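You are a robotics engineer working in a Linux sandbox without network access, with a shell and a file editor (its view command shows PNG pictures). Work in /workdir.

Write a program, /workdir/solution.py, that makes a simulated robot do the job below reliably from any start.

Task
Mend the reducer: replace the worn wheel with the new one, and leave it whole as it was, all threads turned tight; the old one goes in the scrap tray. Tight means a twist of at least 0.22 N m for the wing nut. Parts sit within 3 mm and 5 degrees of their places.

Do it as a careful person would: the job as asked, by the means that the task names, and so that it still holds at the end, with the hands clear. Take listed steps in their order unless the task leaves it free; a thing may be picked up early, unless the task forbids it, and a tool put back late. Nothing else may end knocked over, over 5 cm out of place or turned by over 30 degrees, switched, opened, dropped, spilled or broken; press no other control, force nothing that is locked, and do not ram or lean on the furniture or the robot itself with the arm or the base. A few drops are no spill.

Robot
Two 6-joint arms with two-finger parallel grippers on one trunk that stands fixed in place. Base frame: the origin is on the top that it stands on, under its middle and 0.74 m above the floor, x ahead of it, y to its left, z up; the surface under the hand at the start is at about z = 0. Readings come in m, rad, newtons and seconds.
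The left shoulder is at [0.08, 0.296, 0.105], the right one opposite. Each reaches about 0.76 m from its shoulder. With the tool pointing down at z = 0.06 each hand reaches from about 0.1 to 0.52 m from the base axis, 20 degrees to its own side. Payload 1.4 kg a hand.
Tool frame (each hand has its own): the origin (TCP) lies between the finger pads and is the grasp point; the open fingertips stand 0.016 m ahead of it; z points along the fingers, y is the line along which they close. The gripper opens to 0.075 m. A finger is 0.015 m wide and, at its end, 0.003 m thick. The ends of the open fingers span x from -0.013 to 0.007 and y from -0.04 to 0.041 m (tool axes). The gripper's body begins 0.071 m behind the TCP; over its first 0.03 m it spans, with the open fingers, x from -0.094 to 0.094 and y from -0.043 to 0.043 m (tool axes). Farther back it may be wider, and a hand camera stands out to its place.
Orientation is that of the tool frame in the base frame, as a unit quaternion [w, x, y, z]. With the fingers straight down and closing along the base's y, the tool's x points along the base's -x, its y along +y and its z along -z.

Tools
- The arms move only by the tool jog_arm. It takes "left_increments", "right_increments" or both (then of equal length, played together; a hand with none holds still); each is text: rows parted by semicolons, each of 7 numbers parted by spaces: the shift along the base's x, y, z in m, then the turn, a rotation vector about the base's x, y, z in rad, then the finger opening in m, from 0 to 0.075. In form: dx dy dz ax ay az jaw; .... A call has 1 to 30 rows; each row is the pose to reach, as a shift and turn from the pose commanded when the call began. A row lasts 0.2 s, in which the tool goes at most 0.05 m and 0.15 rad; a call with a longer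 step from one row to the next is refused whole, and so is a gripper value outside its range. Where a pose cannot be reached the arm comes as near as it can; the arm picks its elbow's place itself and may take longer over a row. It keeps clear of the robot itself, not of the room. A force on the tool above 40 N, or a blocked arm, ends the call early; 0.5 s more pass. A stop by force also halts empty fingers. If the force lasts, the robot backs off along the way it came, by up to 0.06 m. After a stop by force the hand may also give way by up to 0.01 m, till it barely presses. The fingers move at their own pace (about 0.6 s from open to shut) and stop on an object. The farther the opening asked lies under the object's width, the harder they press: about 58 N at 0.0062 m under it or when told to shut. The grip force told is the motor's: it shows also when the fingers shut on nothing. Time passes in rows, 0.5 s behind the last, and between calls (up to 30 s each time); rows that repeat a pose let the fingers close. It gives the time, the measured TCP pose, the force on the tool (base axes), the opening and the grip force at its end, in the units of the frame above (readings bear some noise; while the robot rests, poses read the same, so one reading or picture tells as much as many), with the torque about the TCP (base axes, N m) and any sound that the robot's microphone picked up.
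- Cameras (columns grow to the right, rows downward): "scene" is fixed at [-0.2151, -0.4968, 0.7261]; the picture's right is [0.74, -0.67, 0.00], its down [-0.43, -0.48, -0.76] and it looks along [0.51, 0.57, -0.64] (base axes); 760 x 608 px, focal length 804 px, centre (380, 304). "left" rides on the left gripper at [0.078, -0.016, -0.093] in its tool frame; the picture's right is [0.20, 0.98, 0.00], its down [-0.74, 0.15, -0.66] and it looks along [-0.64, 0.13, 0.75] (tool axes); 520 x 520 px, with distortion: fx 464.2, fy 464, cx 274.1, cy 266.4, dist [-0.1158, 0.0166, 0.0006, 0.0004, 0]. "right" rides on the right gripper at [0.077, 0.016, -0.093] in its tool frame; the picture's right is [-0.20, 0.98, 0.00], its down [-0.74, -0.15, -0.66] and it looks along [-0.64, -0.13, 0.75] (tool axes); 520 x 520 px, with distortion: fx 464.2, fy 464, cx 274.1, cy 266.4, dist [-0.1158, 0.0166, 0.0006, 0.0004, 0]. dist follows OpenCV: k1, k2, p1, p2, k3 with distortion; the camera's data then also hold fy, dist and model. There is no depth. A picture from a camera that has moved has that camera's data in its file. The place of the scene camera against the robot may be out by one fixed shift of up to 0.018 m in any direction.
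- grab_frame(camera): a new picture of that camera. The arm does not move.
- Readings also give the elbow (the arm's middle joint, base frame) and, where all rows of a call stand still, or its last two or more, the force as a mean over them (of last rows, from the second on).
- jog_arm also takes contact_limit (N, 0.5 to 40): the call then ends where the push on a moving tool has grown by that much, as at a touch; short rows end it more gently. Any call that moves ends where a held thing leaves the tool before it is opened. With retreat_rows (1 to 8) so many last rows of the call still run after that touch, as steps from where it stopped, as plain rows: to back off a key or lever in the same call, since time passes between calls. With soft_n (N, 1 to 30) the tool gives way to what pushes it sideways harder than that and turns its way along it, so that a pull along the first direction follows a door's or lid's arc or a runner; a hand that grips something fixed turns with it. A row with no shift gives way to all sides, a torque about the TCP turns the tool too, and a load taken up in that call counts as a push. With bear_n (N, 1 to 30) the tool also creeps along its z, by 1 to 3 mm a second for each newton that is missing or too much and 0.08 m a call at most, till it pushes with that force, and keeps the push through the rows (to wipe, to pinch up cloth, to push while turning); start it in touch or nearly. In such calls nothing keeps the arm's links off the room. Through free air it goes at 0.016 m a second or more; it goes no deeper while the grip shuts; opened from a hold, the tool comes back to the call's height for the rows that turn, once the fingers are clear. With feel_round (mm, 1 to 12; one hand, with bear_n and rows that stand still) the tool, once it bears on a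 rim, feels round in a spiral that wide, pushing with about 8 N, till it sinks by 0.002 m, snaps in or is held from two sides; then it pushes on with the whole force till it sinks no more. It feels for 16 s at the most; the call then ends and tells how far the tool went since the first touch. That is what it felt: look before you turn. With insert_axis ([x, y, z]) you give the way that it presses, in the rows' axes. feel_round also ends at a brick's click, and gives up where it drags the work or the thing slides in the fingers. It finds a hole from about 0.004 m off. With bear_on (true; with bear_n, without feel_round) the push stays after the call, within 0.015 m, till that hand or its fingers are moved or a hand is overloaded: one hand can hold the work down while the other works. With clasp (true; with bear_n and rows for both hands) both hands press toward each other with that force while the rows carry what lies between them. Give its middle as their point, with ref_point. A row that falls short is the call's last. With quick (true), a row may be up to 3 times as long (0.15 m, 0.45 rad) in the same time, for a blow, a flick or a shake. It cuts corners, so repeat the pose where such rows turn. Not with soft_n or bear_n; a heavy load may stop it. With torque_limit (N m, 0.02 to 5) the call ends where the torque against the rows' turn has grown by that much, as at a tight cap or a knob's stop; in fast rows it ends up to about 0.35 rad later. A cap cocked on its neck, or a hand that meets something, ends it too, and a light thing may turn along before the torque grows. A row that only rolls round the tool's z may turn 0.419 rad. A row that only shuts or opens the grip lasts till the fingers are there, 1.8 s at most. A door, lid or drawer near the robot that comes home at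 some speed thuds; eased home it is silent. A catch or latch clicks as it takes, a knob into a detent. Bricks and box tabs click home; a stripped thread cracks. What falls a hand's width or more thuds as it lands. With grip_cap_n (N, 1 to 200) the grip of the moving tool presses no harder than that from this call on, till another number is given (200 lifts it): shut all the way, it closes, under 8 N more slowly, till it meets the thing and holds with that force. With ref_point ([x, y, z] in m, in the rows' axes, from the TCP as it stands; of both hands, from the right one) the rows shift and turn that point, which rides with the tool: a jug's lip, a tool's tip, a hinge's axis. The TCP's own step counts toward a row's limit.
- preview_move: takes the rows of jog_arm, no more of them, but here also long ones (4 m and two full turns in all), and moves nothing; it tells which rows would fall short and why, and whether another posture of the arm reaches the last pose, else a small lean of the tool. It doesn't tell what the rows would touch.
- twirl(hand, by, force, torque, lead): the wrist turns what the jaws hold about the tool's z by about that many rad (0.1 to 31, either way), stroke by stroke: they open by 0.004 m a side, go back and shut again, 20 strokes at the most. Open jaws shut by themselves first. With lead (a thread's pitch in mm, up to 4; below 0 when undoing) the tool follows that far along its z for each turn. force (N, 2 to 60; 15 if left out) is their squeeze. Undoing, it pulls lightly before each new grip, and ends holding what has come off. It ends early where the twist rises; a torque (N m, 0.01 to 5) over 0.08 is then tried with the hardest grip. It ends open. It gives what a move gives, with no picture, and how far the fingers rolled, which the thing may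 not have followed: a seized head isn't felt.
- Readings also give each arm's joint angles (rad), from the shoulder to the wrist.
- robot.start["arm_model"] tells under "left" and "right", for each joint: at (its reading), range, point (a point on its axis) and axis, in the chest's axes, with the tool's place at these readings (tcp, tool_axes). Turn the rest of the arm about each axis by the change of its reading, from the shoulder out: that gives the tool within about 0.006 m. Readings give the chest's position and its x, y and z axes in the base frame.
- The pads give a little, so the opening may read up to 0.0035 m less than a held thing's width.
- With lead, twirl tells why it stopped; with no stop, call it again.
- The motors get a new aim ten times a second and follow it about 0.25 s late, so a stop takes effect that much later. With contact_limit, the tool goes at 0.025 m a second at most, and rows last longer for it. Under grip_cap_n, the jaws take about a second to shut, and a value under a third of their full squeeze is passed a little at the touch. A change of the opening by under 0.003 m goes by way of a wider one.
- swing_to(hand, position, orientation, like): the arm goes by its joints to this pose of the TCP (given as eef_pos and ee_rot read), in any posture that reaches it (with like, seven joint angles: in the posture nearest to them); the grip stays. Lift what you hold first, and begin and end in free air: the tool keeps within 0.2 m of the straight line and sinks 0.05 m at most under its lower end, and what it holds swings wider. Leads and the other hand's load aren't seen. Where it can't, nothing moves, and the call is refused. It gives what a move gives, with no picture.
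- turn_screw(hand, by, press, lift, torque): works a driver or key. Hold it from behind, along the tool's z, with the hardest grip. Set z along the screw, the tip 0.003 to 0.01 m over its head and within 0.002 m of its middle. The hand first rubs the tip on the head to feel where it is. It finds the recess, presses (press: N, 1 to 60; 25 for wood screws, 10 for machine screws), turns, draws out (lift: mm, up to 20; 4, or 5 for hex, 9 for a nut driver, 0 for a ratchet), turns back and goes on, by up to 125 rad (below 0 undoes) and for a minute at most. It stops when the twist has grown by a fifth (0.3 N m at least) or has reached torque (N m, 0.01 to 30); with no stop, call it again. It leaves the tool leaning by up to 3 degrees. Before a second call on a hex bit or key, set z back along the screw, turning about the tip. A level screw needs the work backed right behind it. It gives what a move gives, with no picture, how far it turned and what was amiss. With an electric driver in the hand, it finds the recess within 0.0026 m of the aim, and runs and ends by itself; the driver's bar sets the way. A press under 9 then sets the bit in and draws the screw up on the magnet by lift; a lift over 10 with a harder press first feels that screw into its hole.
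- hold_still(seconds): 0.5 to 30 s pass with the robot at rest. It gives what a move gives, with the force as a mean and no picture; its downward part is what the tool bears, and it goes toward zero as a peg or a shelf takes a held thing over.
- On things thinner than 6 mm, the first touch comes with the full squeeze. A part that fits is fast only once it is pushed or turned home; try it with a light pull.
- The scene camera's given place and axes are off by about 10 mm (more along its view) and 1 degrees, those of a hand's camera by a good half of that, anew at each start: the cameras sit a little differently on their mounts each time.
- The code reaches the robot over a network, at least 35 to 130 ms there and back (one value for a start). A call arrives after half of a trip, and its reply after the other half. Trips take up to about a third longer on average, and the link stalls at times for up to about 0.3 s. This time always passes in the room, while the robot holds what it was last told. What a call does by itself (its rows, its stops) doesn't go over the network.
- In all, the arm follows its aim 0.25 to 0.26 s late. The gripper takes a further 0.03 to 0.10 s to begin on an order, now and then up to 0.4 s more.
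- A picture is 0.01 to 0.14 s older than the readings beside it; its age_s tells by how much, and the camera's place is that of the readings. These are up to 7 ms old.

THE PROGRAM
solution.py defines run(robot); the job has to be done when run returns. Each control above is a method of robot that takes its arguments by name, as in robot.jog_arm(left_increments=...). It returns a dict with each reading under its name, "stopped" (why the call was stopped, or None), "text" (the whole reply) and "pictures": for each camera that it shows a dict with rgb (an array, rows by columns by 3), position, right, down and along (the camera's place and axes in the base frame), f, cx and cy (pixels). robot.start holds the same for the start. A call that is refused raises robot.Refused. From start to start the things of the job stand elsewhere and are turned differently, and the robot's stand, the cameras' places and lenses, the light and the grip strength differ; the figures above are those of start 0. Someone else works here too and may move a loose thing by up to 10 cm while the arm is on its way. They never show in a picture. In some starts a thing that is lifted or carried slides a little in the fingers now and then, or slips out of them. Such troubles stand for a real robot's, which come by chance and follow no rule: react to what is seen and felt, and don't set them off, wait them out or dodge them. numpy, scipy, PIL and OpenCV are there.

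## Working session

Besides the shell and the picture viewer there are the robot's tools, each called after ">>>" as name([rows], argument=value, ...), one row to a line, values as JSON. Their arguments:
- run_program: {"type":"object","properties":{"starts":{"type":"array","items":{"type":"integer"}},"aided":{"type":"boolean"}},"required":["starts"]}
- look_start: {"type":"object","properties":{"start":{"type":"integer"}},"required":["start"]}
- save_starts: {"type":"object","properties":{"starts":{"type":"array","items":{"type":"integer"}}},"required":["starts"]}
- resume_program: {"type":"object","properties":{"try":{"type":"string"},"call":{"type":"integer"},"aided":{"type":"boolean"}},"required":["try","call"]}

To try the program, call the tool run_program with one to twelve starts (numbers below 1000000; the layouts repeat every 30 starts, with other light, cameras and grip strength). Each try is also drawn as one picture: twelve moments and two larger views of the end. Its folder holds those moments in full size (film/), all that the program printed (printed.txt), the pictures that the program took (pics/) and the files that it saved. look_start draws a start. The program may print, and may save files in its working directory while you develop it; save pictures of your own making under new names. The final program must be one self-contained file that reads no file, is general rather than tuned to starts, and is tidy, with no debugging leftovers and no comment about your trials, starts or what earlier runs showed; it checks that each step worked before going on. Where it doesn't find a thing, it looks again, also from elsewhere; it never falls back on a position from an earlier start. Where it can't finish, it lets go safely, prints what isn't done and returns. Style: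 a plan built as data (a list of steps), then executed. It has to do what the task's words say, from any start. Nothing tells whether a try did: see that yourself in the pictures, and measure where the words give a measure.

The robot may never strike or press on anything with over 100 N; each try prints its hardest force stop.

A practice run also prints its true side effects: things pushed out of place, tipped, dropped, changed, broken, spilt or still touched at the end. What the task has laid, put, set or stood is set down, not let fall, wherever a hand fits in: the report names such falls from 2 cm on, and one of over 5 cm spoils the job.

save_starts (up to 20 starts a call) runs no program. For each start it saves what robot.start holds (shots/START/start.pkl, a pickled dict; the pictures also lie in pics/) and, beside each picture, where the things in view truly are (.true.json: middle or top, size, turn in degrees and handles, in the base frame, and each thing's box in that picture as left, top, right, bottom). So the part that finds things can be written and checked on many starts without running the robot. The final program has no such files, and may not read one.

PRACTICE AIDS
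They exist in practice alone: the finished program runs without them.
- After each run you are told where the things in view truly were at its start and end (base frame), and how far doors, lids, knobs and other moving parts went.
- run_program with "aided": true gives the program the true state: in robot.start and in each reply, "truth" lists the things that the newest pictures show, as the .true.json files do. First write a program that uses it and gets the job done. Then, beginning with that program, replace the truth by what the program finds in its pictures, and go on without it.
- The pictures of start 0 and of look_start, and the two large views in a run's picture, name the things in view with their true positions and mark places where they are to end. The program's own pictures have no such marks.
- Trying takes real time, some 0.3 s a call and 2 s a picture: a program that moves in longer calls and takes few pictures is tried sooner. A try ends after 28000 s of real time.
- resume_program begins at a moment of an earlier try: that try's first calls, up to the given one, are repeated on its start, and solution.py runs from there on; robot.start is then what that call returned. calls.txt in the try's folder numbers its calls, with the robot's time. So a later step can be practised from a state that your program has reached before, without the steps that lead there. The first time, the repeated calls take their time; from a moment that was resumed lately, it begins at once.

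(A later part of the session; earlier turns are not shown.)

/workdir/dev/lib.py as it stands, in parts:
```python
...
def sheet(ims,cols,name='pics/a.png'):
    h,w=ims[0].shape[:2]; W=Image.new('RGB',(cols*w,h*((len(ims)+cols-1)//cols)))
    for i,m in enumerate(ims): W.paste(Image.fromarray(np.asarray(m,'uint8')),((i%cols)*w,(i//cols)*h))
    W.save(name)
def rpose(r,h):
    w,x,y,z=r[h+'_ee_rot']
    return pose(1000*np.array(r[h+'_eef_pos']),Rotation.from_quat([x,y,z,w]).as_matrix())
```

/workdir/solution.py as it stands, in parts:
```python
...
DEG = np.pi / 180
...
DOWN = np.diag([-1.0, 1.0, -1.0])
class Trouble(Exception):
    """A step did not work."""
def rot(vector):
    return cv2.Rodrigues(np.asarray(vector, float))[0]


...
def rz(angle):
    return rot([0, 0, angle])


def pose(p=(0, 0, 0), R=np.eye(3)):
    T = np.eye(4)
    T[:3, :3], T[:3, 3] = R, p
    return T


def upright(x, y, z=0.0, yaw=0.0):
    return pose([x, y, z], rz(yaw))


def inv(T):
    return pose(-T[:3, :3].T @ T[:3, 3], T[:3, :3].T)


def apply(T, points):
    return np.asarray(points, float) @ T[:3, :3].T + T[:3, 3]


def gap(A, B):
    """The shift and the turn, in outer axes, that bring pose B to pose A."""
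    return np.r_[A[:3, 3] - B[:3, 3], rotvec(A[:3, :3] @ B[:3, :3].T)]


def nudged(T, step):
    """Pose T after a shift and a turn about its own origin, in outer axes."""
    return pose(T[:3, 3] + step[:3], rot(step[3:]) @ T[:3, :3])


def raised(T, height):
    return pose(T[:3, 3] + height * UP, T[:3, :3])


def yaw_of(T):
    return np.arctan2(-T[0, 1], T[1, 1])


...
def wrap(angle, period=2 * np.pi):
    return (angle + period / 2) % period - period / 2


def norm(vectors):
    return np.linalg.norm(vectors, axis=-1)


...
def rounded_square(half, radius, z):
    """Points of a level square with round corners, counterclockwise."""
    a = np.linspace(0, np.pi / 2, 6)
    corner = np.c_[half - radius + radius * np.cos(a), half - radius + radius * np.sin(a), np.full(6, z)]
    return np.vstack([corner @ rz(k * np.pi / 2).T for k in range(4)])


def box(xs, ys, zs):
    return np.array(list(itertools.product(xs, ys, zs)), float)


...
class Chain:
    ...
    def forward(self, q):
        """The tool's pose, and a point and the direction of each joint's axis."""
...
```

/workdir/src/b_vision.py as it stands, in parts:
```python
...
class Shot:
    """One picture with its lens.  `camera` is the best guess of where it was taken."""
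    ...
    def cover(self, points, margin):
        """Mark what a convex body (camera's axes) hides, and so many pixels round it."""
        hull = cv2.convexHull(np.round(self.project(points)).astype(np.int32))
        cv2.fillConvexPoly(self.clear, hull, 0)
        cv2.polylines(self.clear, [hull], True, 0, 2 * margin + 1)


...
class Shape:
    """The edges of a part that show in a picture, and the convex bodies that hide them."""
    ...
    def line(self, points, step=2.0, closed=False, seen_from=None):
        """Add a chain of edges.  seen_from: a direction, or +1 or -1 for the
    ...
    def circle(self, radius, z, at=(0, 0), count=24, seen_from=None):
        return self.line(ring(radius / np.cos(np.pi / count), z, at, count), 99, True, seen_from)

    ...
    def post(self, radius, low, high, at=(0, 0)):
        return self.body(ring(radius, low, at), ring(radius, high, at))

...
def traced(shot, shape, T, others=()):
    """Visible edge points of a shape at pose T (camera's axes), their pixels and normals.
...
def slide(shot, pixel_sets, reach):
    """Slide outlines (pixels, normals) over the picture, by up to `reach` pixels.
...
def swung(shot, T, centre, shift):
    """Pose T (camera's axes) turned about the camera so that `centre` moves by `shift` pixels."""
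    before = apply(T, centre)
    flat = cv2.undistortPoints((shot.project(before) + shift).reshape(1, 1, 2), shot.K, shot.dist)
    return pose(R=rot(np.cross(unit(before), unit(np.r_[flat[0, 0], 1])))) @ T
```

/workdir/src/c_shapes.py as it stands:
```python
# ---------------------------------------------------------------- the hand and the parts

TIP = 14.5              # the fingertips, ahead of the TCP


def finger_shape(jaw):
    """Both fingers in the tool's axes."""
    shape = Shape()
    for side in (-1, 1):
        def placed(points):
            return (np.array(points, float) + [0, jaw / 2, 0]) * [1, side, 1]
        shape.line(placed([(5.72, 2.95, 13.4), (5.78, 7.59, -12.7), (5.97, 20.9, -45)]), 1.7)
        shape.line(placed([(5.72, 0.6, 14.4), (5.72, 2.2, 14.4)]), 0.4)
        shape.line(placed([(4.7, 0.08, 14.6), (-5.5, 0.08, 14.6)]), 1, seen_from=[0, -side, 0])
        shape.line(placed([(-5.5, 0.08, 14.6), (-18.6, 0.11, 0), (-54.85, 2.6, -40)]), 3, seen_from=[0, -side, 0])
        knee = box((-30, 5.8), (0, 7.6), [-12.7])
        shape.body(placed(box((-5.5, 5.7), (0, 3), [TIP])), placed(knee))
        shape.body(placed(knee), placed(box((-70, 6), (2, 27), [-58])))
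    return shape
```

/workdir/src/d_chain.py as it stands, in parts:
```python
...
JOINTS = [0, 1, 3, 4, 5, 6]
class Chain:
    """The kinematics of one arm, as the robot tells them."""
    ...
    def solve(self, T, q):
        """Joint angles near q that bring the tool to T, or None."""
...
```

```bash
cd /workdir; python3 -c "import matplotlib; print(matplotlib.__version__)"; cat > dev/fric2.py <<'EOF'
exec(open('dev/lib.py').read())
S,log=pickle.load(open(sys.argv[1],'rb')); h='left'; ch=Chain(S,h)
qj=np.array([np.array(r[h+'_joint angles'])[JOINTS] for *_,r in log])
qr=np.array([ch.solve(rpose(e[3],h),q) for e,q in zip(log,qj)])*1000; qc=np.array([ch.solve(e[2][h],q) for e,q in zip(log,qj)])*1000
ims=[]
for j in range(6):
    im=np.full((300,480,3),255,'uint8')
    for g in range(-40,41,10): cv2.line(im,(240+g*6,0),(240+g*6,300),(200,200,200) if g else (0,0,0)); cv2.line(im,(0,150+g*6),(480,150+g*6),(200,200,200) if g else (0,0,0))
    for i in range(1,161):
        e=qc[i,j]-qr[i-1,j]; y=qc[i,j]-qr[i,j]
        cv2.circle(im,(int(240+6*np.clip(e,-39,39)),int(150-6*y)),2,[(255,0,0),(0,160,0),(0,0,255),(0,0,0)][(i-1)//40],-1)
    ims.append(im)
sheet(ims,3)
EOF
python3 dev/fric2.py runs/005_start15/log.pkl
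```

```text
Traceback (most recent call last):
  File "<string>", line 1, in <module>
    import matplotlib; print(matplotlib.__version__)
    ^^^^^^^^^^^^^^^^^
ModuleNotFoundError: No module named 'matplotlib'
```

View /workdir/pics/a.png

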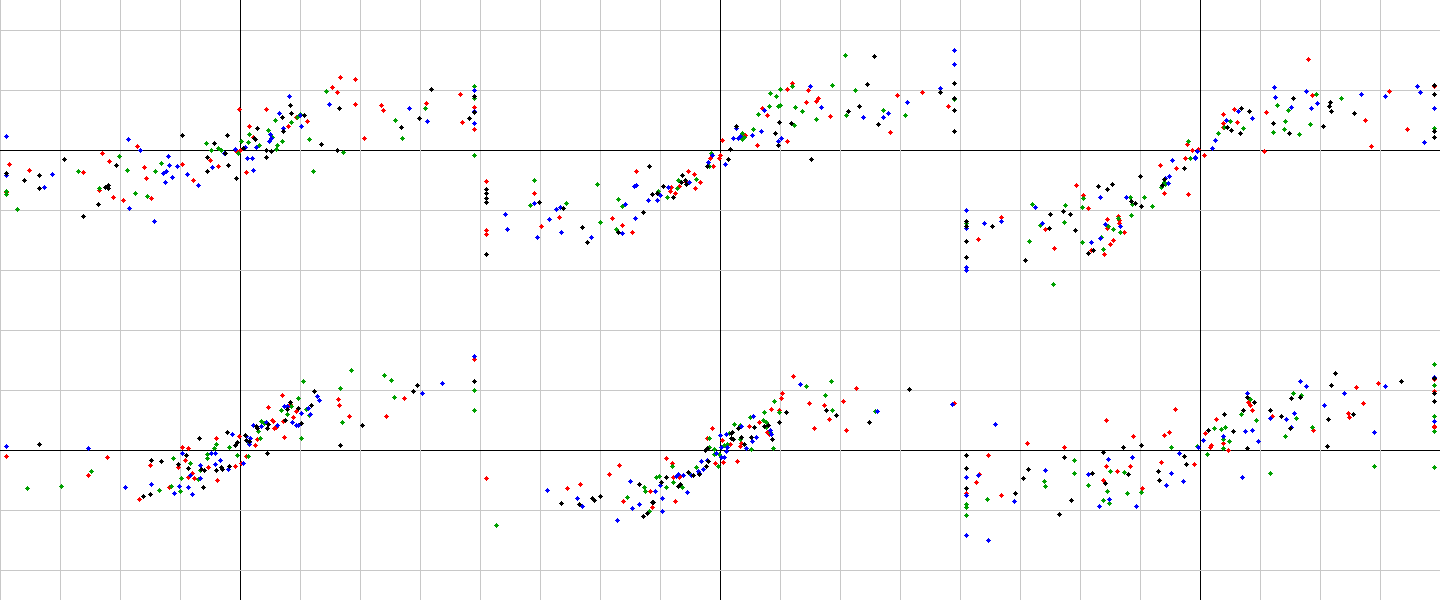

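```bash
cd /workdir; cat src/a_*.py src/d_*.py > solution.py; cat >> solution.py <<'EOF'
import pickle
def rpose(r,h):
    w,x,y,z=r[h+'_ee_rot']
    return pose(1000*np.array(r[h+'_eef_pos']),Rotation.from_quat([x,y,z,w]).as_matrix())
def run(robot):
    np.set_printoptions(precision=2,suppress=True,linewidth=200)
    S=robot.start; log=[]; H=['left','right']; last=[S]
    ch={h:Chain(S,h) for h in H}; cmd={h:rpose(S,h) for h in H}
    def send(paths):
        kw={h+'_increments':';'.join(' '.join('%.6f'%x for x in [*(gap(T,cmd[h])*[1e-3,1e-3,1e-3,1,1,1]),0.075]) for T in paths[h]) for h in H}
        r=robot.jog_arm(**kw); cmd.update({h:paths[h][-1] for h in H}); last[0]=r
        if 'reach' in r['text']: print(r['text'])
    line=lambda h,T,n:[nudged(cmd[h],gap(T,cmd[h])*(i+1)/n) for i in range(n)]
    rng=np.random.default_rng(0)
    base={'left':pose([220,110,120],DOWN),'right':pose([300,-380,90],DOWN)}
    send({h:line(h,base[h],8) for h in H})
    db=np.array([6,10,11,7,7,6])*1e-3
    for mode in ['g1','g1.5','dith1.6','dith1.1','dith.7','joint']:
        E=[]
        for k in range(7):
            tg={h:nudged(base[h],rng.normal(size=6)*[12,12,4,.02,.02,.05]) for h in H}
            send({h:line(h,tg[h],3) for h in H}); ee=[]
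            for it in range(7):
                err={h:gap(tg[h],rpose(last[0],h)) for h in H}; ee.append([err[h] for h in H])
                if it==6: break
                P={}
                for h in H:
                    q=np.array(last[0][h+'_joint angles'])[JOINTS]
                    if mode[0]=='g': P[h]=[nudged(cmd[h],err[h]*(float(mode[1:]) if it else 1))]
                    elif mode=='joint':
                        qt=ch[h].solve(tg[h],q); qr=ch[h].solve(rpose(last[0],h),q); qc=ch[h].solve(cmd[h],q); e=qt-qr; w=qc-qr-np.array([0,0,-3e-3,1.5e-3,0,0])
                        qn=qc+e-np.where(w*e<0,w,0)*np.clip(abs(e)/2e-3,0,1)
                        P[h]=[ch[h].forward(qn)[0]]
                    else:
                        T=nudged(cmd[h],err[h]*(0.8 if it else 0)); qc=ch[h].solve(T,q)
                        P[h]=[ch[h].forward(qc+db*np.array([1,1,-1,1,1,1])*float(mode[4:])*a*(-1)**i)[0] for i,a in enumerate([1,.9,.8,.68,.55,.4,.25,0])]
                send(P)
            E+=list(np.transpose(ee,(1,0,2)))
        E=np.array(E); log.append((mode,E))
        print(mode,'xy rms',np.sqrt((norm(E[:,:,:2])**2).mean(0)),'med',np.median(norm(E[:,:,:2]),0),'z',E[:,:,2].std(0),'deg',norm(E[:,:,3:]).mean(0)/DEG)
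    pickle.dump(log,open('log.pkl','wb'))
EOF
```

```text
(no output)
```

>>> run_program(starts=[15], aided=true)

```text
start 15: the program ran to its end; ended at 444 s after 295 calls; force stops 0; side effects: none; picture: runs/006_start15/film.png
truly, at the start (base frame, m): keyed shaft middle [0.22, 0.15, 0.047], turned -180.0 degrees; new wheel middle [0.344, 0.152, 0.016], turned 9.0 degrees; side cover middle [0.22, 0.15, 0.061], turned -90.0 degrees; wing nut middle [0.18, 0.19, 0.069], turned -90.0 degrees; wing nut middle [0.26, 0.11, 0.069], turned -90.0 degrees; scrap tray top [0.174, -0.099, 0.004], turned 100.0 degrees; leaflet middle [0.539, 0.143, 0.133], turned -88.0 degrees; reducer housing middle [0.227, 0.14, 0.036], turned -90.0 degrees; scrap tray middle [0.174, -0.099, 0.018], turned 100.0 degrees
truly, at the end (base frame, m): keyed shaft middle [0.22, 0.15, 0.047], turned -180.0 degrees; new wheel middle [0.344, 0.152, 0.016], turned 9.0 degrees; side cover middle [0.22, 0.15, 0.061], turned -90.0 degrees; wing nut middle [0.18, 0.19, 0.069], turned -90.0 degrees; wing nut middle [0.26, 0.11, 0.069], turned -90.0 degrees; scrap tray top [0.174, -0.099, 0.004], turned 100.0 degrees; reducer housing middle [0.227, 0.14, 0.036], turned -90.0 degrees; scrap tray middle [0.174, -0.099, 0.018], turned 100.0 degrees; leaflet middle [0.539, 0.143, 0.133], turned -88.0 degrees
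g1 xy rms [2.62 0.66 1.12 0.88 0.98 1.33 0.84] med [2.4  0.48 0.99 0.89 0.83 1.25 0.57] z [0.84 0.62 0.39 0.36 0.49 0.61 0.87] deg [0.6  0.32 0.3  0.25 0.25 0.23 0.22]
g1.5 xy rms [3.29 1.2  1.34 1.4  0.97 1.08 0.95] med [2.66 1.07 1.01 1.07 0.71 0.77 0.54] z [1.53 0.94 1.03 0.86 0.75 0.44 0.59] deg [0.58 0.33 0.31 0.33 0.21 0.23 0.23]
dith1.6 xy rms [2.32 0.96 0.61 0.93 0.81 1.12 0.79] med [2.02 1.04 0.61 0.62 0.85 0.97 0.65] z [1.29 0.69 0.38 0.58 0.37 0.64 0.56] deg [0.62 0.27 0.23 0.22 0.2  0.21 0.2 ]
dith1.1 xy rms [2.37 0.94 0.65 0.97 0.74 0.48 0.55] med [1.78 0.57 0.56 0.83 0.73 0.47 0.44] z [0.8  0.61 0.5  0.54 0.39 0.55 0.45] deg [0.6  0.37 0.23 0.24 0.21 0.18 0.21]
dith.7 xy rms [2.67 1.53 0.75 0.64 0.72 0.78 0.58] med [2.19 1.2  0.57 0.55 0.47 0.61 0.37] z [0.97 0.67 0.39 0.33 0.48 0.49 0.64] deg [0.68 0.45 0.27 0.21 0.26 0.23 0.23]
joint xy rms [3.08 0.86 1.   0.77 0.76 0.79 0.59] med [2.26 0.63 0.82 0.7  0.57 0.57 0.56] z [1.51 0.37 0.61 0.69 0.59 0.59 0.57] deg [0.75 0.28 0.29 0.24 0.22 0.19 0.18]
```

```bash
cd /workdir; cat > dev/fric3.py <<'EOF'
exec(open('dev/lib.py').read())
D=[]
for s in (15,21):
  S,log=pickle.load(open(f'runs/005_start{s}/log.pkl','rb'))
  for h in ['left','right']:
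    ch=Chain(S,h)
    qj=np.array([np.array(r[h+'_joint angles'])[JOINTS] for *_,r in log])
    qr=np.array([ch.solve(rpose(e[3],h),q) for e,q in zip(log,qj)])*1000; qc=np.array([ch.solve(e[2][h],q) for e,q in zip(log,qj)])*1000
    D.append(((qr+1000*qj-(1000*qj-qr).mean(0))/2,qc))
for j in range(6):
    def res(x):
        out=[]
        for k,(qr,qc) in enumerate(D):
            w=qc[:161,j]-qr[:161,j]-x[2+k]; e=qc[1:161,j]-qr[:160,j]-x[2+k]; w0=w[:-1]
            g=np.linspace(-200,200,4001)[None]; F=g+w0[:,None]+(np.sign(g)*np.maximum(x[0],np.sign(g)*w0[:,None]*0)-w0[:,None])*(1-np.exp(-abs(g)/x[1]))
            pred=np.array([np.interp(a,f,g[0]) for a,f in zip(e,F)])
            out.append(np.c_[np.diff(qr[:161,j])-pred,pred])
        return np.vstack(out)
    f=least_squares(lambda x:res(x)[:,0],[8,4,0,0,0,0],diff_step=1e-2,x_scale=1); r=res(f.x)
    print(j,f.x,'sd',[r[(abs(r[:,1])>=a)&(abs(r[:,1])<b),0].std().round(2) for a,b in ((0,2),(2,5),(5,15),(15,999))])
EOF
python3 dev/fric3.py
```

```text
0 [ 5.53  4.29  0.59 -1.51  0.85  1.32] sd [np.float64(1.68), np.float64(1.82), np.float64(2.68), np.float64(2.79)]
1 [10.6   1.05 -1.34 -0.1  -0.05  1.6 ] sd [np.float64(1.83), np.float64(2.67), np.float64(3.31), np.float64(4.54)]
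2 [ 9.86  0.31 -3.3  -3.14 -4.04 -4.34] sd [np.float64(1.97), np.float64(4.24), np.float64(3.68), np.float64(4.39)]
3 [ 6.79  3.05  2.59 -0.15  1.9  -0.02] sd [np.float64(2.07), np.float64(1.89), np.float64(2.92), np.float64(3.35)]
4 [ 7.45  2.58 -0.44 -1.5  -0.47  1.53] sd [np.float64(1.26), np.float64(1.65), np.float64(2.35), np.float64(2.42)]
5 [ 6.78  3.26  0.98 -2.    0.26  1.26] sd [np.float64(2.18), np.float64(2.22), np.float64(2.9), np.float64(3.54)]
```

```bash
cd /workdir; cat >> src/c_shapes.py <<'EOF'
STUDS = [(-40, 40), (40, -40)]
DOWELS = [(-40, -40), (40, 40)]


def closed_shape():
    s = Shape()
    s.line(rounded_square(51.95, 11, 58), 3, True)
    for at in DOWELS:
        s.circle(2, 57.25, at, 12)
    s.circle(12.9, 74.2, count=32).circle(9.45, 74.2).circle(19, 73.2, seen_from=1).circle(18.85, 58, seen_from=1)
    s.circle(5.9, 90.3, seen_from=1).circle(7.5, 88.7, seen_from=-1)
    s.line([(-52.3, -22.2, 10.15), (-52.3, 22.2, 10.15), (-52.3, 22.2, 42.8), (-52.3, -22.2, 42.8)], 3, True, [-1, 0, -0.2])
    s.post(7.5, 58, 88.7).post(19, 58, 73).body(rounded_square(51.5, 10, 0), rounded_square(51.5, 10, 56))
    s.body(box((17, 66), (-76, -50), (0, 48)))
    for at in STUDS:
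        s.post(7, 58, 69, at)
    return s


EOF
cat > src/e_arm.py <<'EOF'
FRICTION = 1e-3 * np.array([5.5, 10, 10, 6.5, 7, 6.5])      # how far each joint trails its aim
PLAY = DEG * np.array([0.15, 0.04, 0.02, 0.04, 0.03, 0.04])   # how far each link trails its motor
PLAY_SPREAD = DEG * np.array([0.12, 0.07, 0.07, 0.1, 0.1, 0.1])
ERROR_SPREAD = np.r_[DEG * np.array([1, 0.7, 1, 3, 3, 4]), 20, 20, 5, DEG * np.array([0.6, 1.2, 3]), PLAY_SPREAD]


class Arm:
    """One arm.  It learns from pictures where its tool truly is: `errors` holds the offsets
    of its joints, the shift and turn of its foot, and the present play of its joints."""

    def __init__(self, robot, side):
        self.robot, self.side = robot, side
        self.chain = Chain(robot.start, side)
        self.foot = self.chain.points[0, :2]
        self.errors = np.zeros(18)
        self.doubt = np.diag(ERROR_SPREAD ** 2)
        self.q = self.chain.at
        self.note(robot.start)
        self.mount = inv(self.read) @ Shot(robot.start["pictures"][side]).told
        self.aim, self.jaw = self.read, self.width
        self.droop, self.learning = np.zeros(6), 0.6

    def note(self, reply):
        """Take in the readings of a reply."""
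        def reading(name):
            return np.array(reply[f"{self.side}_{name}"], float)
        self.reply = reply
        self.read = pose(1000 * reading("eef_pos"), Rotation.from_quat(np.roll(reading("ee_rot"), -1)).as_matrix())
        self.width, self.squeeze = 1000 * float(reading("grip_width")), float(reading("grasp_force"))
        self.force, self.moment = reading("force"), reading("moment")
        told = reading("joint angles")[JOINTS]
        q = self.chain.solve(self.read, told)
        q = told if q is None else q
        self.moved, self.q = q - self.q, q
        kept = np.r_[np.ones(12), 0.95 * np.exp(-np.abs(self.moved) / 0.015)]
        self.errors = kept * self.errors - np.r_[np.zeros(12), (1 - kept[12:]) * PLAY * np.tanh(self.moved / 0.004)]
        drift = np.r_[np.full(6, (0.03 * DEG) ** 2 * norm(self.moved[:5])), np.zeros(6)]
        self.doubt = self.doubt * np.outer(kept, kept) + np.diag(np.r_[drift, (1 - kept[12:] ** 2) * PLAY_SPREAD ** 2])

    def tool_at(self, q, errors):
        foot = upright(*self.foot)
        return nudged(foot, errors[6:12]) @ inv(foot) @ self.chain.forward(q + errors[:6] + errors[12:])[0]

    @property
    def tool(self):
        return self.tool_at(self.q, self.errors)

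    def joints_for(self, T, margin=0.02):
        """The readings at which the tool is truly at T, or None if it is out of reach."""
        foot = upright(*self.foot)
        target = foot @ inv(nudged(foot, self.errors[6:12])) @ T
        away = target[:2, 3] - self.foot
        bearing = np.arctan2(away[1], away[0])
        first, last = self.chain.axes[0, 2], self.chain.axes[5, 2]
        guess = [first * bearing, 0.2, 1.7, 1.2, 1.57, last * wrap(yaw_of(target) - bearing)]
        q = self.chain.solve(target, guess)
        if q is None:
            return None
        q = q - self.errors[:6] - self.errors[12:]
        inside = np.all(q > self.chain.range[:, 0] + margin) and np.all(q < self.chain.range[:, 1] - margin)
        return q if inside else None

    def send(self, aims, **options):
        """Play a list of commanded poses."""
        rows = [np.r_[gap(aim, self.aim) * [1e-3, 1e-3, 1e-3, 1, 1, 1], self.jaw / 1000] for aim in aims]
        text = "; ".join(" ".join(f"{value:.6f}" for value in row) for row in rows)
        self.note(self.robot.jog_arm(**{f"{self.side}_increments": text}, **options))
        if self.reply["stopped"] or "out of reach" in self.reply["text"] or "bear_n" in options:
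            self.lose_aim()
        else:
            self.aim = aims[-1]
        return self.reply

    def lose_aim(self):
        self.aim, self.learning = self.chain.forward(self.q + self.droop)[0], 0.7

    def drive(self, path, pace=35.0, free=True, **options):
        """Follow joint waypoints, aiming past each by what friction holds back."""
        start = self.chain.solve(self.aim, self.q)
        aims, q, wind = [self.q if start is None else start], self.q, None
        wind = aims[0] - q - self.droop
        for goal in path:
            wind = wind + (FRICTION * np.sign(goal - q) - wind) * (1 - np.exp(-np.abs(goal - q) / 0.004))
            end = np.clip(goal + self.droop + wind, self.chain.range[:, 0] + 0.013, self.chain.range[:, 1] - 0.013)
            begin, q = aims[-1], goal
            way = [self.chain.forward(begin + share * (end - begin))[0] for share in np.linspace(0, 1, 9)]
            steps = np.array([gap(b, a) for a, b in zip(way, way[1:])])
            count = int(np.ceil(8 * max(norm(steps[:, :3]).max() / pace, norm(steps[:, 3:]).max() / 0.14, 0.01)))
            aims += [begin + (end - begin) * (k + 1) / count for k in range(count)]
        poses = [self.chain.forward(aim)[0] for aim in aims[1:]]
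        before = path[-2] if len(path) > 1 else self.q
        for k in range(0, len(poses), 30):
            if self.send(poses[k:k + 30], **options)["stopped"]:
                return False
        if free and self.aim is poses[-1]:
            moved = self.q - before
            sure = 1 - np.exp(-(moved / 0.01) ** 2)
            self.droop += self.learning * sure * (aims[-1] - self.q - FRICTION * np.sign(moved) - self.droop)
            self.learning = max(0.2, self.learning * (1 - 0.35 * sure[1:3].mean()))
        return True

    def go(self, *poses, within=None, tries=8, **options):
        """Take the tool through these true poses; with `within`, correct it till it is that near the last."""
        path = [self.joints_for(T) for T in poses]
        if any(q is None for q in path):
            raise Trouble(f"the {self.side} arm cannot reach a pose")
        if not self.drive(path, **options):
            raise Trouble(f"the {self.side} arm was stopped: {self.reply['stopped']}")
        for attempt in range(tries if within else 0):
            if self.miss(poses[-1]) < within * (1 + 0.1 * attempt):
                break
            self.go(poses[-1], **options)

    def miss(self, T):
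        error = gap(T, self.tool)
        return max(norm(error[:2]), 0.6 * abs(error[2]), 50 * norm(error[3:]))

    def grip(self, jaw, force=200):
        self.jaw = jaw
        self.send([self.aim], grip_cap_n=force)

    def roll(self, angle, step=0.4, **options):
        """Turn the hand about its own axis, counterclockwise from above."""
        count = int(np.ceil(abs(angle) / step))
        rows = [np.r_[0, 0, 0, -self.aim[:3, 2] * angle * (k + 1) / count, self.jaw / 1000] for k in range(count)]
        text = "; ".join(" ".join(f"{value:.6f}" for value in row) for row in rows)
        self.note(self.robot.jog_arm(**{f"{self.side}_increments": text}, **options))
        self.aim = self.aim @ upright(0, 0, 0, -angle)
        if self.reply["stopped"] or "out of reach" in self.reply["text"] or "bear_n" in options:
            self.lose_aim()

    def snap(self):
        """A picture from the hand's camera, with the fingers marked."""
        shot = Shot(self.robot.grab_frame(camera=self.side)["pictures"][self.side])
        shot.camera, shot.width = self.tool @ self.mount, self.width
        for body in finger_shape(self.width).bodies:
            shot.cover(apply(inv(self.mount), body), 3)
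        shot.clear[465:] = 0
        return shot

    def find_mount(self):
        """Measure where the camera sits on the hand, from the fingers at three openings."""
        views = []
        for jaw in (75, 30, 55):
            self.grip(jaw)
            shot = self.snap()
            shot.clear[:465] = 1
            views.append((shot, finger_shape(self.width)))
        (shot, shape), told = views[0], self.mount
        guesses = [raised(inv(told), depth) for depth in np.arange(-16, 17, 2.0)]
        fits = []
        for _, k, shift in slide(shot, [traced(shot, shape, T)[1:] for T in guesses], 64)[:3]:
            seen = nudged(guesses[k], np.r_[shift * guesses[k][2, 3] / shot.K[0, 0], 0, 0, 0, 0])
            fits.append(Fit(lambda x: [(s, fingers, inv(nudged(told, x)), ()) for s, fingers in views],
                            [5, 5, 5] + [0.3 * DEG] * 3, (12, 8, 5, 3, 2, 2), gap(inv(seen), told)))
        best = max(fits, key=lambda fit: fit.score)
        trace("mount", best, best.x[:3])
        if best.score > 0.6:
            self.mount = nudged(told, best.x)
        return best.score > 0.6

    def sight(self, shot, shape, T, others=(), search=0):
        """Correct the arm's errors by a picture of a shape that is known to stand at T."""
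        def seen(errors):
            return inv(self.tool_at(self.q, errors) @ self.mount) @ T
        centre = pose([0, 0, 55])
        expected = seen(self.errors) @ centre
        J = np.transpose([gap(inv(expected) @ seen(self.errors + 1e-5 * e) @ centre, np.eye(4)) / 1e-5
                          for e in np.eye(18)])
        floor = np.diag(np.r_[0.08, 0.08, 0.15, np.full(3, 0.08 * DEG)] ** 2)
        root = np.linalg.cholesky(4 * J @ self.doubt @ J.T + 9 * floor)

        def sights(x):
            return [(shot, shape, expected @ nudged(np.eye(4), root @ x) @ inv(centre), others)]
        if search:
            guesses = [raised(seen(self.errors), depth) @ upright(0, 0, 0, turn * DEG)
                       for turn in range(-12, 13, 3) for depth in (-14, 0, 14)]
            starts = [gap(inv(expected) @ swung(shot, guesses[k], centre[:3, 3], shift) @ centre, np.eye(4))
                      for _, k, shift in slide(shot, [traced(shot, shape, G, others)[1:] for G in guesses], search)[:3]]
            fit = max((Fit(sights, np.ones(6), (12, 8, 6, 4, 3, 2, 2), np.linalg.solve(root, start))
                       for start in starts), key=lambda fit: fit.score)
        else:
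            fit = Fit(sights, np.ones(6))
        good = fit.score > 0.55 and fit.count > 25
        trace("sight", fit, (root @ fit.x) * [1, 1, 1, 57, 57, 57])
        if good:
            noise = root @ np.linalg.inv(fit.information / 2 + 1e-3 * np.eye(6)) @ root.T + floor
            gain = self.doubt @ J.T @ np.linalg.inv(J @ self.doubt @ J.T + noise)
            measured, prior = expected @ nudged(np.eye(4), root @ fit.x), self.errors
            for _ in range(4):
                left = gap(inv(seen(self.errors) @ centre) @ measured, np.eye(4))
                self.errors = prior + gain @ (left + J @ (self.errors - prior))
            self.doubt = (np.eye(18) - gain @ J) @ self.doubt
            self.doubt = (self.doubt + self.doubt.T) / 2
            shot.camera = self.tool @ self.mount
        return good


def hand_pose(x, y, z, yaw, lean=0.0):
    """The tool pointing down, its camera looking along `yaw`; with `lean`, the fingers tip that way."""
    return pose([x, y, z], rz(yaw) @ rot([0, -lean, 0]) @ DOWN)


EOF
cat > dev/harness.py <<'EOF'
import pickle, os, time, traceback
np.set_printoptions(precision=2,suppress=True,linewidth=200)
class Rec:
    def __init__(s,robot,n=0): s.r=robot; s.start=robot.start; s.Refused=robot.Refused; s.n=n; s.truth=robot.start.get('truth')
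    def __getattr__(s,name):
        if name.startswith('__'): raise AttributeError(name)
        def f(**kw):
            try: r=getattr(s.r,name)(**kw)
            finally: s.n+=1
            if 'truth' in r: s.truth=r['truth']
            x=[l for l in r['text'].split('\n') if not l.startswith(('t:','left_','right_','chest','taken')) and 'joints allow' not in l]
            if x or r['stopped']: print(f'  [{s.n}] {name}:',' / '.join(x)[:400])
            return r
        return f
REC=[None]; K=[0]
def trace(name,fit=None,*a):
    n=REC[0].n
    if isinstance(fit,Fit):
        print(f'[{n}]',name,'score %.2f n %d'%(fit.score,fit.count),*a)
        if fit.detail:
            shot=fit.detail[-1][0]; im=cv2.resize((255*(shot.rgb/255)**0.75).astype('uint8'),None,fx=2,fy=2,interpolation=cv2.INTER_CUBIC)
            for s,rows,px,nm,off,st in fit.detail:
                if s is shot:
                    for p,o,w in zip(px,off,st): cv2.circle(im,(int((p[0]*2+.5)*16),int((p[1]*2+.5)*16)),20,(0,255,0) if abs(o)<1 and w>0.15 else (255,0,0),-1,cv2.LINE_AA,4)
            K[0]+=1; cv2.imwrite(f'fit_{n:04d}_{K[0]%100:02d}_{name.split()[0]}.jpg',im[...,::-1],[cv2.IMWRITE_JPEG_QUALITY,85])
    else: print(f'[{n}]',name,*([] if fit is None else [fit]),*a)
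_snap=Arm.snap
def snap(s,*a,**k):
    shot=_snap(s,*a,**k); shot.n=REC[0].n; shot.mount=s.mount; shot.truth=REC[0].truth; shot.q=s.q; shot.side=s.side; SHOTS.append(shot); flush(3); return shot
Arm.snap=snap; SHOTS=[]
_init=Shot.__init__
def init(s,p): _init(s,p); s.picture=p
Shot.__init__=init
def flush(keep=0):
    while len(SHOTS)>keep:
        s=SHOTS.pop(0); d={k:v for k,v in s.__dict__.items() if k not in('rgb','responses','clear','picture')}
        d['picture']={**s.picture,'rgb':cv2.imencode('.png',np.asarray(s.picture['rgb']))[1]}; d['clear']=cv2.imencode('.png',s.clear)[1]
        with open('shots.pkl','ab') as f: pickle.dump(d,f)
def truth(name): return [t for t in REC[0].truth if t['name']==name and 'centre' in t]
def tr(name): return [(np.array(t['centre'])*1000,t['yaw'],t['tilt']) for t in truth(name)]
def state(a): T=a.tool; return '%s yaw %.1f w %.1f sq %.0f F %s M %s t %.0f'%(T[:3,3],yaw_of(T)/DEG,a.width,a.squeeze,a.force,a.moment,a.reply['t'])
class P(pickle.Pickler):
    def persistent_id(s,o): return 'robot' if isinstance(o,Rec) else ('cls',o.__name__) if isinstance(o,type) and globals().get(o.__name__) is o and o.__module__==__name__ else None
class U(pickle.Unpickler):
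    def persistent_load(s,i): return REC[0] if i=='robot' else globals()[i[1]]
def save(obj,label=''):
    with open(f'ck_{REC[0].n}.pkl','wb') as f: P(f).dump(obj)
    print(f'== checkpoint {REC[0].n}',label)
def load(run,n): REC[0].n=n; return U(open(f'/workdir/runs/{run}/ck_{n}.pkl','rb')).load()
def run(robot):
    REC[0]=Rec(robot)
    try: main(REC[0])
    except Exception: print(traceback.format_exc())
    finally: flush()
EOF
cat >> dev/lib.py <<'EOF'
def trace(*a): pass
def shots(run,only=None):
    out={}
    with open(f'/workdir/runs/{run}/shots.pkl','rb') as f:
        while True:
            try: d=pickle.load(f)
            except EOFError: return out
            if only is not None and d['n'] not in only: continue
            d['picture']['rgb']=cv2.imdecode(d['picture']['rgb'],-1); d['clear']=cv2.imdecode(d['clear'],-1)
            s=Shot(d['picture']); s.__dict__.update(d); out[d['n']]=s
def bright(s,crop=None,size=None):
    im=(255*(s.picture['rgb']/255)**0.75).astype('uint8')
    if crop: im=im[crop[1]:crop[1]+crop[2],crop[0]:crop[0]+crop[2]]
    return cv2.resize(im,(size,size),interpolation=cv2.INTER_CUBIC) if size else im
EOF
cat > mk.sh <<'EOF'
#!/bin/bash
cd /workdir; cat src/*.py dev/harness.py "$@" > solution.py
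EOF
chmod +x mk.sh
cat > dev/e1.py <<'EOF'
def main(robot):
    a=Arm(robot,'left'); c=tr('keyed shaft')[0][0]; H=upright(c[0],c[1]); CL=closed_shape()
    a.go(hand_pose(c[0]-30,c[1]+30,140,-0.6)); a.find_mount()
    for dx,dy,z,yaw in [(-30,30,140,-0.6),(-20,-30,120,0.9),(-70,0,110,0),(0,70,115,-1.57),(40,30,125,-2.3)]:
        a.go(hand_pose(c[0]+dx,c[1]+dy,z,yaw)); a.sight(a.snap(),CL,H,search=80 if z==140 else 24)
    print(a.errors[:6]/DEG,a.errors[6:9],a.errors[9:]/DEG)
    x,y=c[:2]+STUDS[0]
    a.go(hand_pose(x,y,105,0),within=0.7); a.sight(a.snap(),CL,H); print(state(a))
    save((a,H))
    a.go(hand_pose(x,y,96,0),within=0.5); a.sight(a.snap(),CL,H); print(state(a))
    a.go(hand_pose(x,y,79,0),within=0.5); a.sight(a.snap(),CL,H); print(state(a))
    save((a,H))
    a.grip(0); print(state(a)); a.sight(a.snap(),CL,H); print(tr('wing nut'))
    a.roll(1.0,0.2); print(state(a)); a.sight(a.snap(),CL,H); print(tr('wing nut'))
    for k in range(4):
        a.grip(50); a.roll(-np.pi); print(state(a)); a.grip(0,25); print(state(a)); a.roll(np.pi); print(state(a)); a.sight(a.snap(),CL,H); print(tr('wing nut'))
    save((a,H))
    r=robot.twirl(hand='left',by=-6.28,force=20,lead=-1); a.note(r); print(state(a)); a.sight(a.snap(),CL,H); print(tr('wing nut'))
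EOF
./mk.sh dev/e1.py
```

```text
(no output)
```

>>> run_program(starts=[15], aided=true)

```text
start 15: the program ran to its end; ended at 123 s after 55 calls; force stops 0; side effects: none; picture: runs/007_start15/film.png
truly, at the start (base frame, m): keyed shaft middle [0.22, 0.15, 0.047], turned -180.0 degrees; new wheel middle [0.344, 0.152, 0.016], turned 9.0 degrees; side cover middle [0.22, 0.15, 0.061], turned -90.0 degrees; wing nut middle [0.18, 0.19, 0.069], turned -90.0 degrees; wing nut middle [0.26, 0.11, 0.069], turned -90.0 degrees; scrap tray top [0.174, -0.099, 0.004], turned 100.0 degrees; leaflet middle [0.539, 0.143, 0.133], turned -88.0 degrees; reducer housing middle [0.227, 0.14, 0.036], turned -90.0 degrees; scrap tray middle [0.174, -0.099, 0.018], turned 100.0 degrees
truly, at the end (base frame, m): keyed shaft middle [0.22, 0.15, 0.047], turned -180.0 degrees; new wheel middle [0.344, 0.152, 0.016], turned 9.0 degrees; side cover middle [0.22, 0.15, 0.061], turned -90.0 degrees; wing nut middle [0.18, 0.19, 0.072], turned -48.0 degrees; wing nut middle [0.26, 0.11, 0.069], turned -90.0 degrees; scrap tray top [0.174, -0.099, 0.004], turned 100.0 degrees; reducer housing middle [0.227, 0.141, 0.036], turned -90.0 degrees; scrap tray middle [0.174, -0.099, 0.018], turned 100.0 degrees; leaflet middle [0.539, 0.143, 0.133], turned -88.0 degrees
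 0 F [ 1.4 -1.3  0.3] M [-0.02  0.06  0.02] t 28
== checkpoint 29 
[180.37 189.8   78.65] yaw -0.1 w 34.3 sq 55 F [ 1.3 -0.6  0.7] M [0.09 0.03 0.03] t 30
[31] sight score 0.86 n 162 [ 0.2  -0.19  0.05 -0.12  0.04  0.02]
[(array([180., 190.,  69.]), -90.0, 0), (array([260., 110.,  69.]), -90.0, 0)]
[180.41 190.05  78.09] yaw 55.8 w 34.3 sq 55 F [1.8 0.1 3.3] M [-0.1   0.   -0.08] t 32
[33] sight score 0.86 n 135 [ 0.41  0.   -0.43 -0.09 -0.19 -0.  ]
[(array([180., 190.,  69.]), -34.0, 0), (array([260., 110.,  69.]), -90.0, 0)]
[184.07 195.13  80.12] yaw -122.0 w 50.4 sq 0 F [ 1.8 -0.9  0.6] M [-0.05  0.01  0.02] t 35
[182.99 195.31  79.66] yaw -122.6 w 35.0 sq 22 F [1.1 2.2 1.9] M [-0.05  0.07 -0.03] t 36
[176.96 185.66  79.79] yaw 55.3 w 35.0 sq 22 F [ 0.7 -1.4  2. ] M [-0.22 -0.25 -0.04] t 39
[38] sight score 0.87 n 141 [ 0.67  0.92 -0.17  0.11 -0.19  0.08]
[(array([180., 190.,  70.]), 144.0, 0), (array([260., 110.,  69.]), -90.0, 0)]
[184.17 194.    79.95] yaw -121.9 w 49.9 sq 0 F [ 1.8 -1.7  1.1] M [0.   0.   0.04] t 42
[183.52 195.26  79.32] yaw -122.6 w 35.0 sq 21 F [1.1 1.3 0.8] M [0.   0.08 0.01] t 44
[176.68 185.46  79.34] yaw 55.5 w 35.0 sq 21 F [ 0.  -1.6  2.8] M [-0.17 -0.2  -0.06] t 46
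[43] sight score 0.85 n 139 [ 0.28  0.8  -0.2   0.12 -0.12 -0.18]
[(array([180., 190.,  70.]), -38.0, 0), (array([260., 110.,  69.]), -90.0, 0)]
[184.07 193.2   79.12] yaw -121.9 w 49.9 sq 0 F [ 1.2 -1.6  2.1] M [-0.02  0.07  0.02] t 50
[183.07 194.    78.97] yaw -122.8 w 34.8 sq 22 F [ 1.1 -0.6  0.1] M [0.04 0.12 0.09] t 51
[177.27 185.91  78.89] yaw 55.5 w 34.8 sq 21 F [ 0.4 -3.5  2.6] M [ 0.09  0.04 -0.06] t 53
[48] sight score 0.86 n 139 [ 0.33  0.41 -0.23  0.1  -0.13  0.  ]
[(array([180., 190.,  71.]), 140.0, 0), (array([260., 110.,  69.]), -90.0, 0)]
[184.14 192.72  79.91] yaw -122.0 w 49.9 sq 0 F [ 1.9 -2.   1.1] M [-0.05  0.02  0.01] t 57
[183.04 194.01  79.44] yaw -122.8 w 34.8 sq 21 F [ 0.9 -0.9  0.9] M [0.01 0.06 0.01] t 58
[176.9  185.91  79.37] yaw 55.4 w 34.8 sq 21 F [ 0.  -2.   2.7] M [-0.11 -0.29 -0.12] t 61
[53] sight score 0.85 n 139 [ 0.07  0.47 -0.24  0.01 -0.15  0.01]
[(array([180., 190.,  71.]), -43.0, 0), (array([260., 110.,  69.]), -90.0, 0)]
== checkpoint 53 
  [54] twirl: fingers rolled: -6.283 / strokes: 3
[180.33 190.31  94.27] yaw 53.7 w 74.6 sq 0 F [-0.2 -0.1 -0.4] M [0.01 0.02 0.  ] t 123
[55] sight score 0.88 n 137 [-0.05 -0.62 -0.01 -0.2   0.06  0.08]
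[(array([180., 190.,  72.]), -48.0, 0), (array([260., 110.,  69.]), -90.0, 0)]
```

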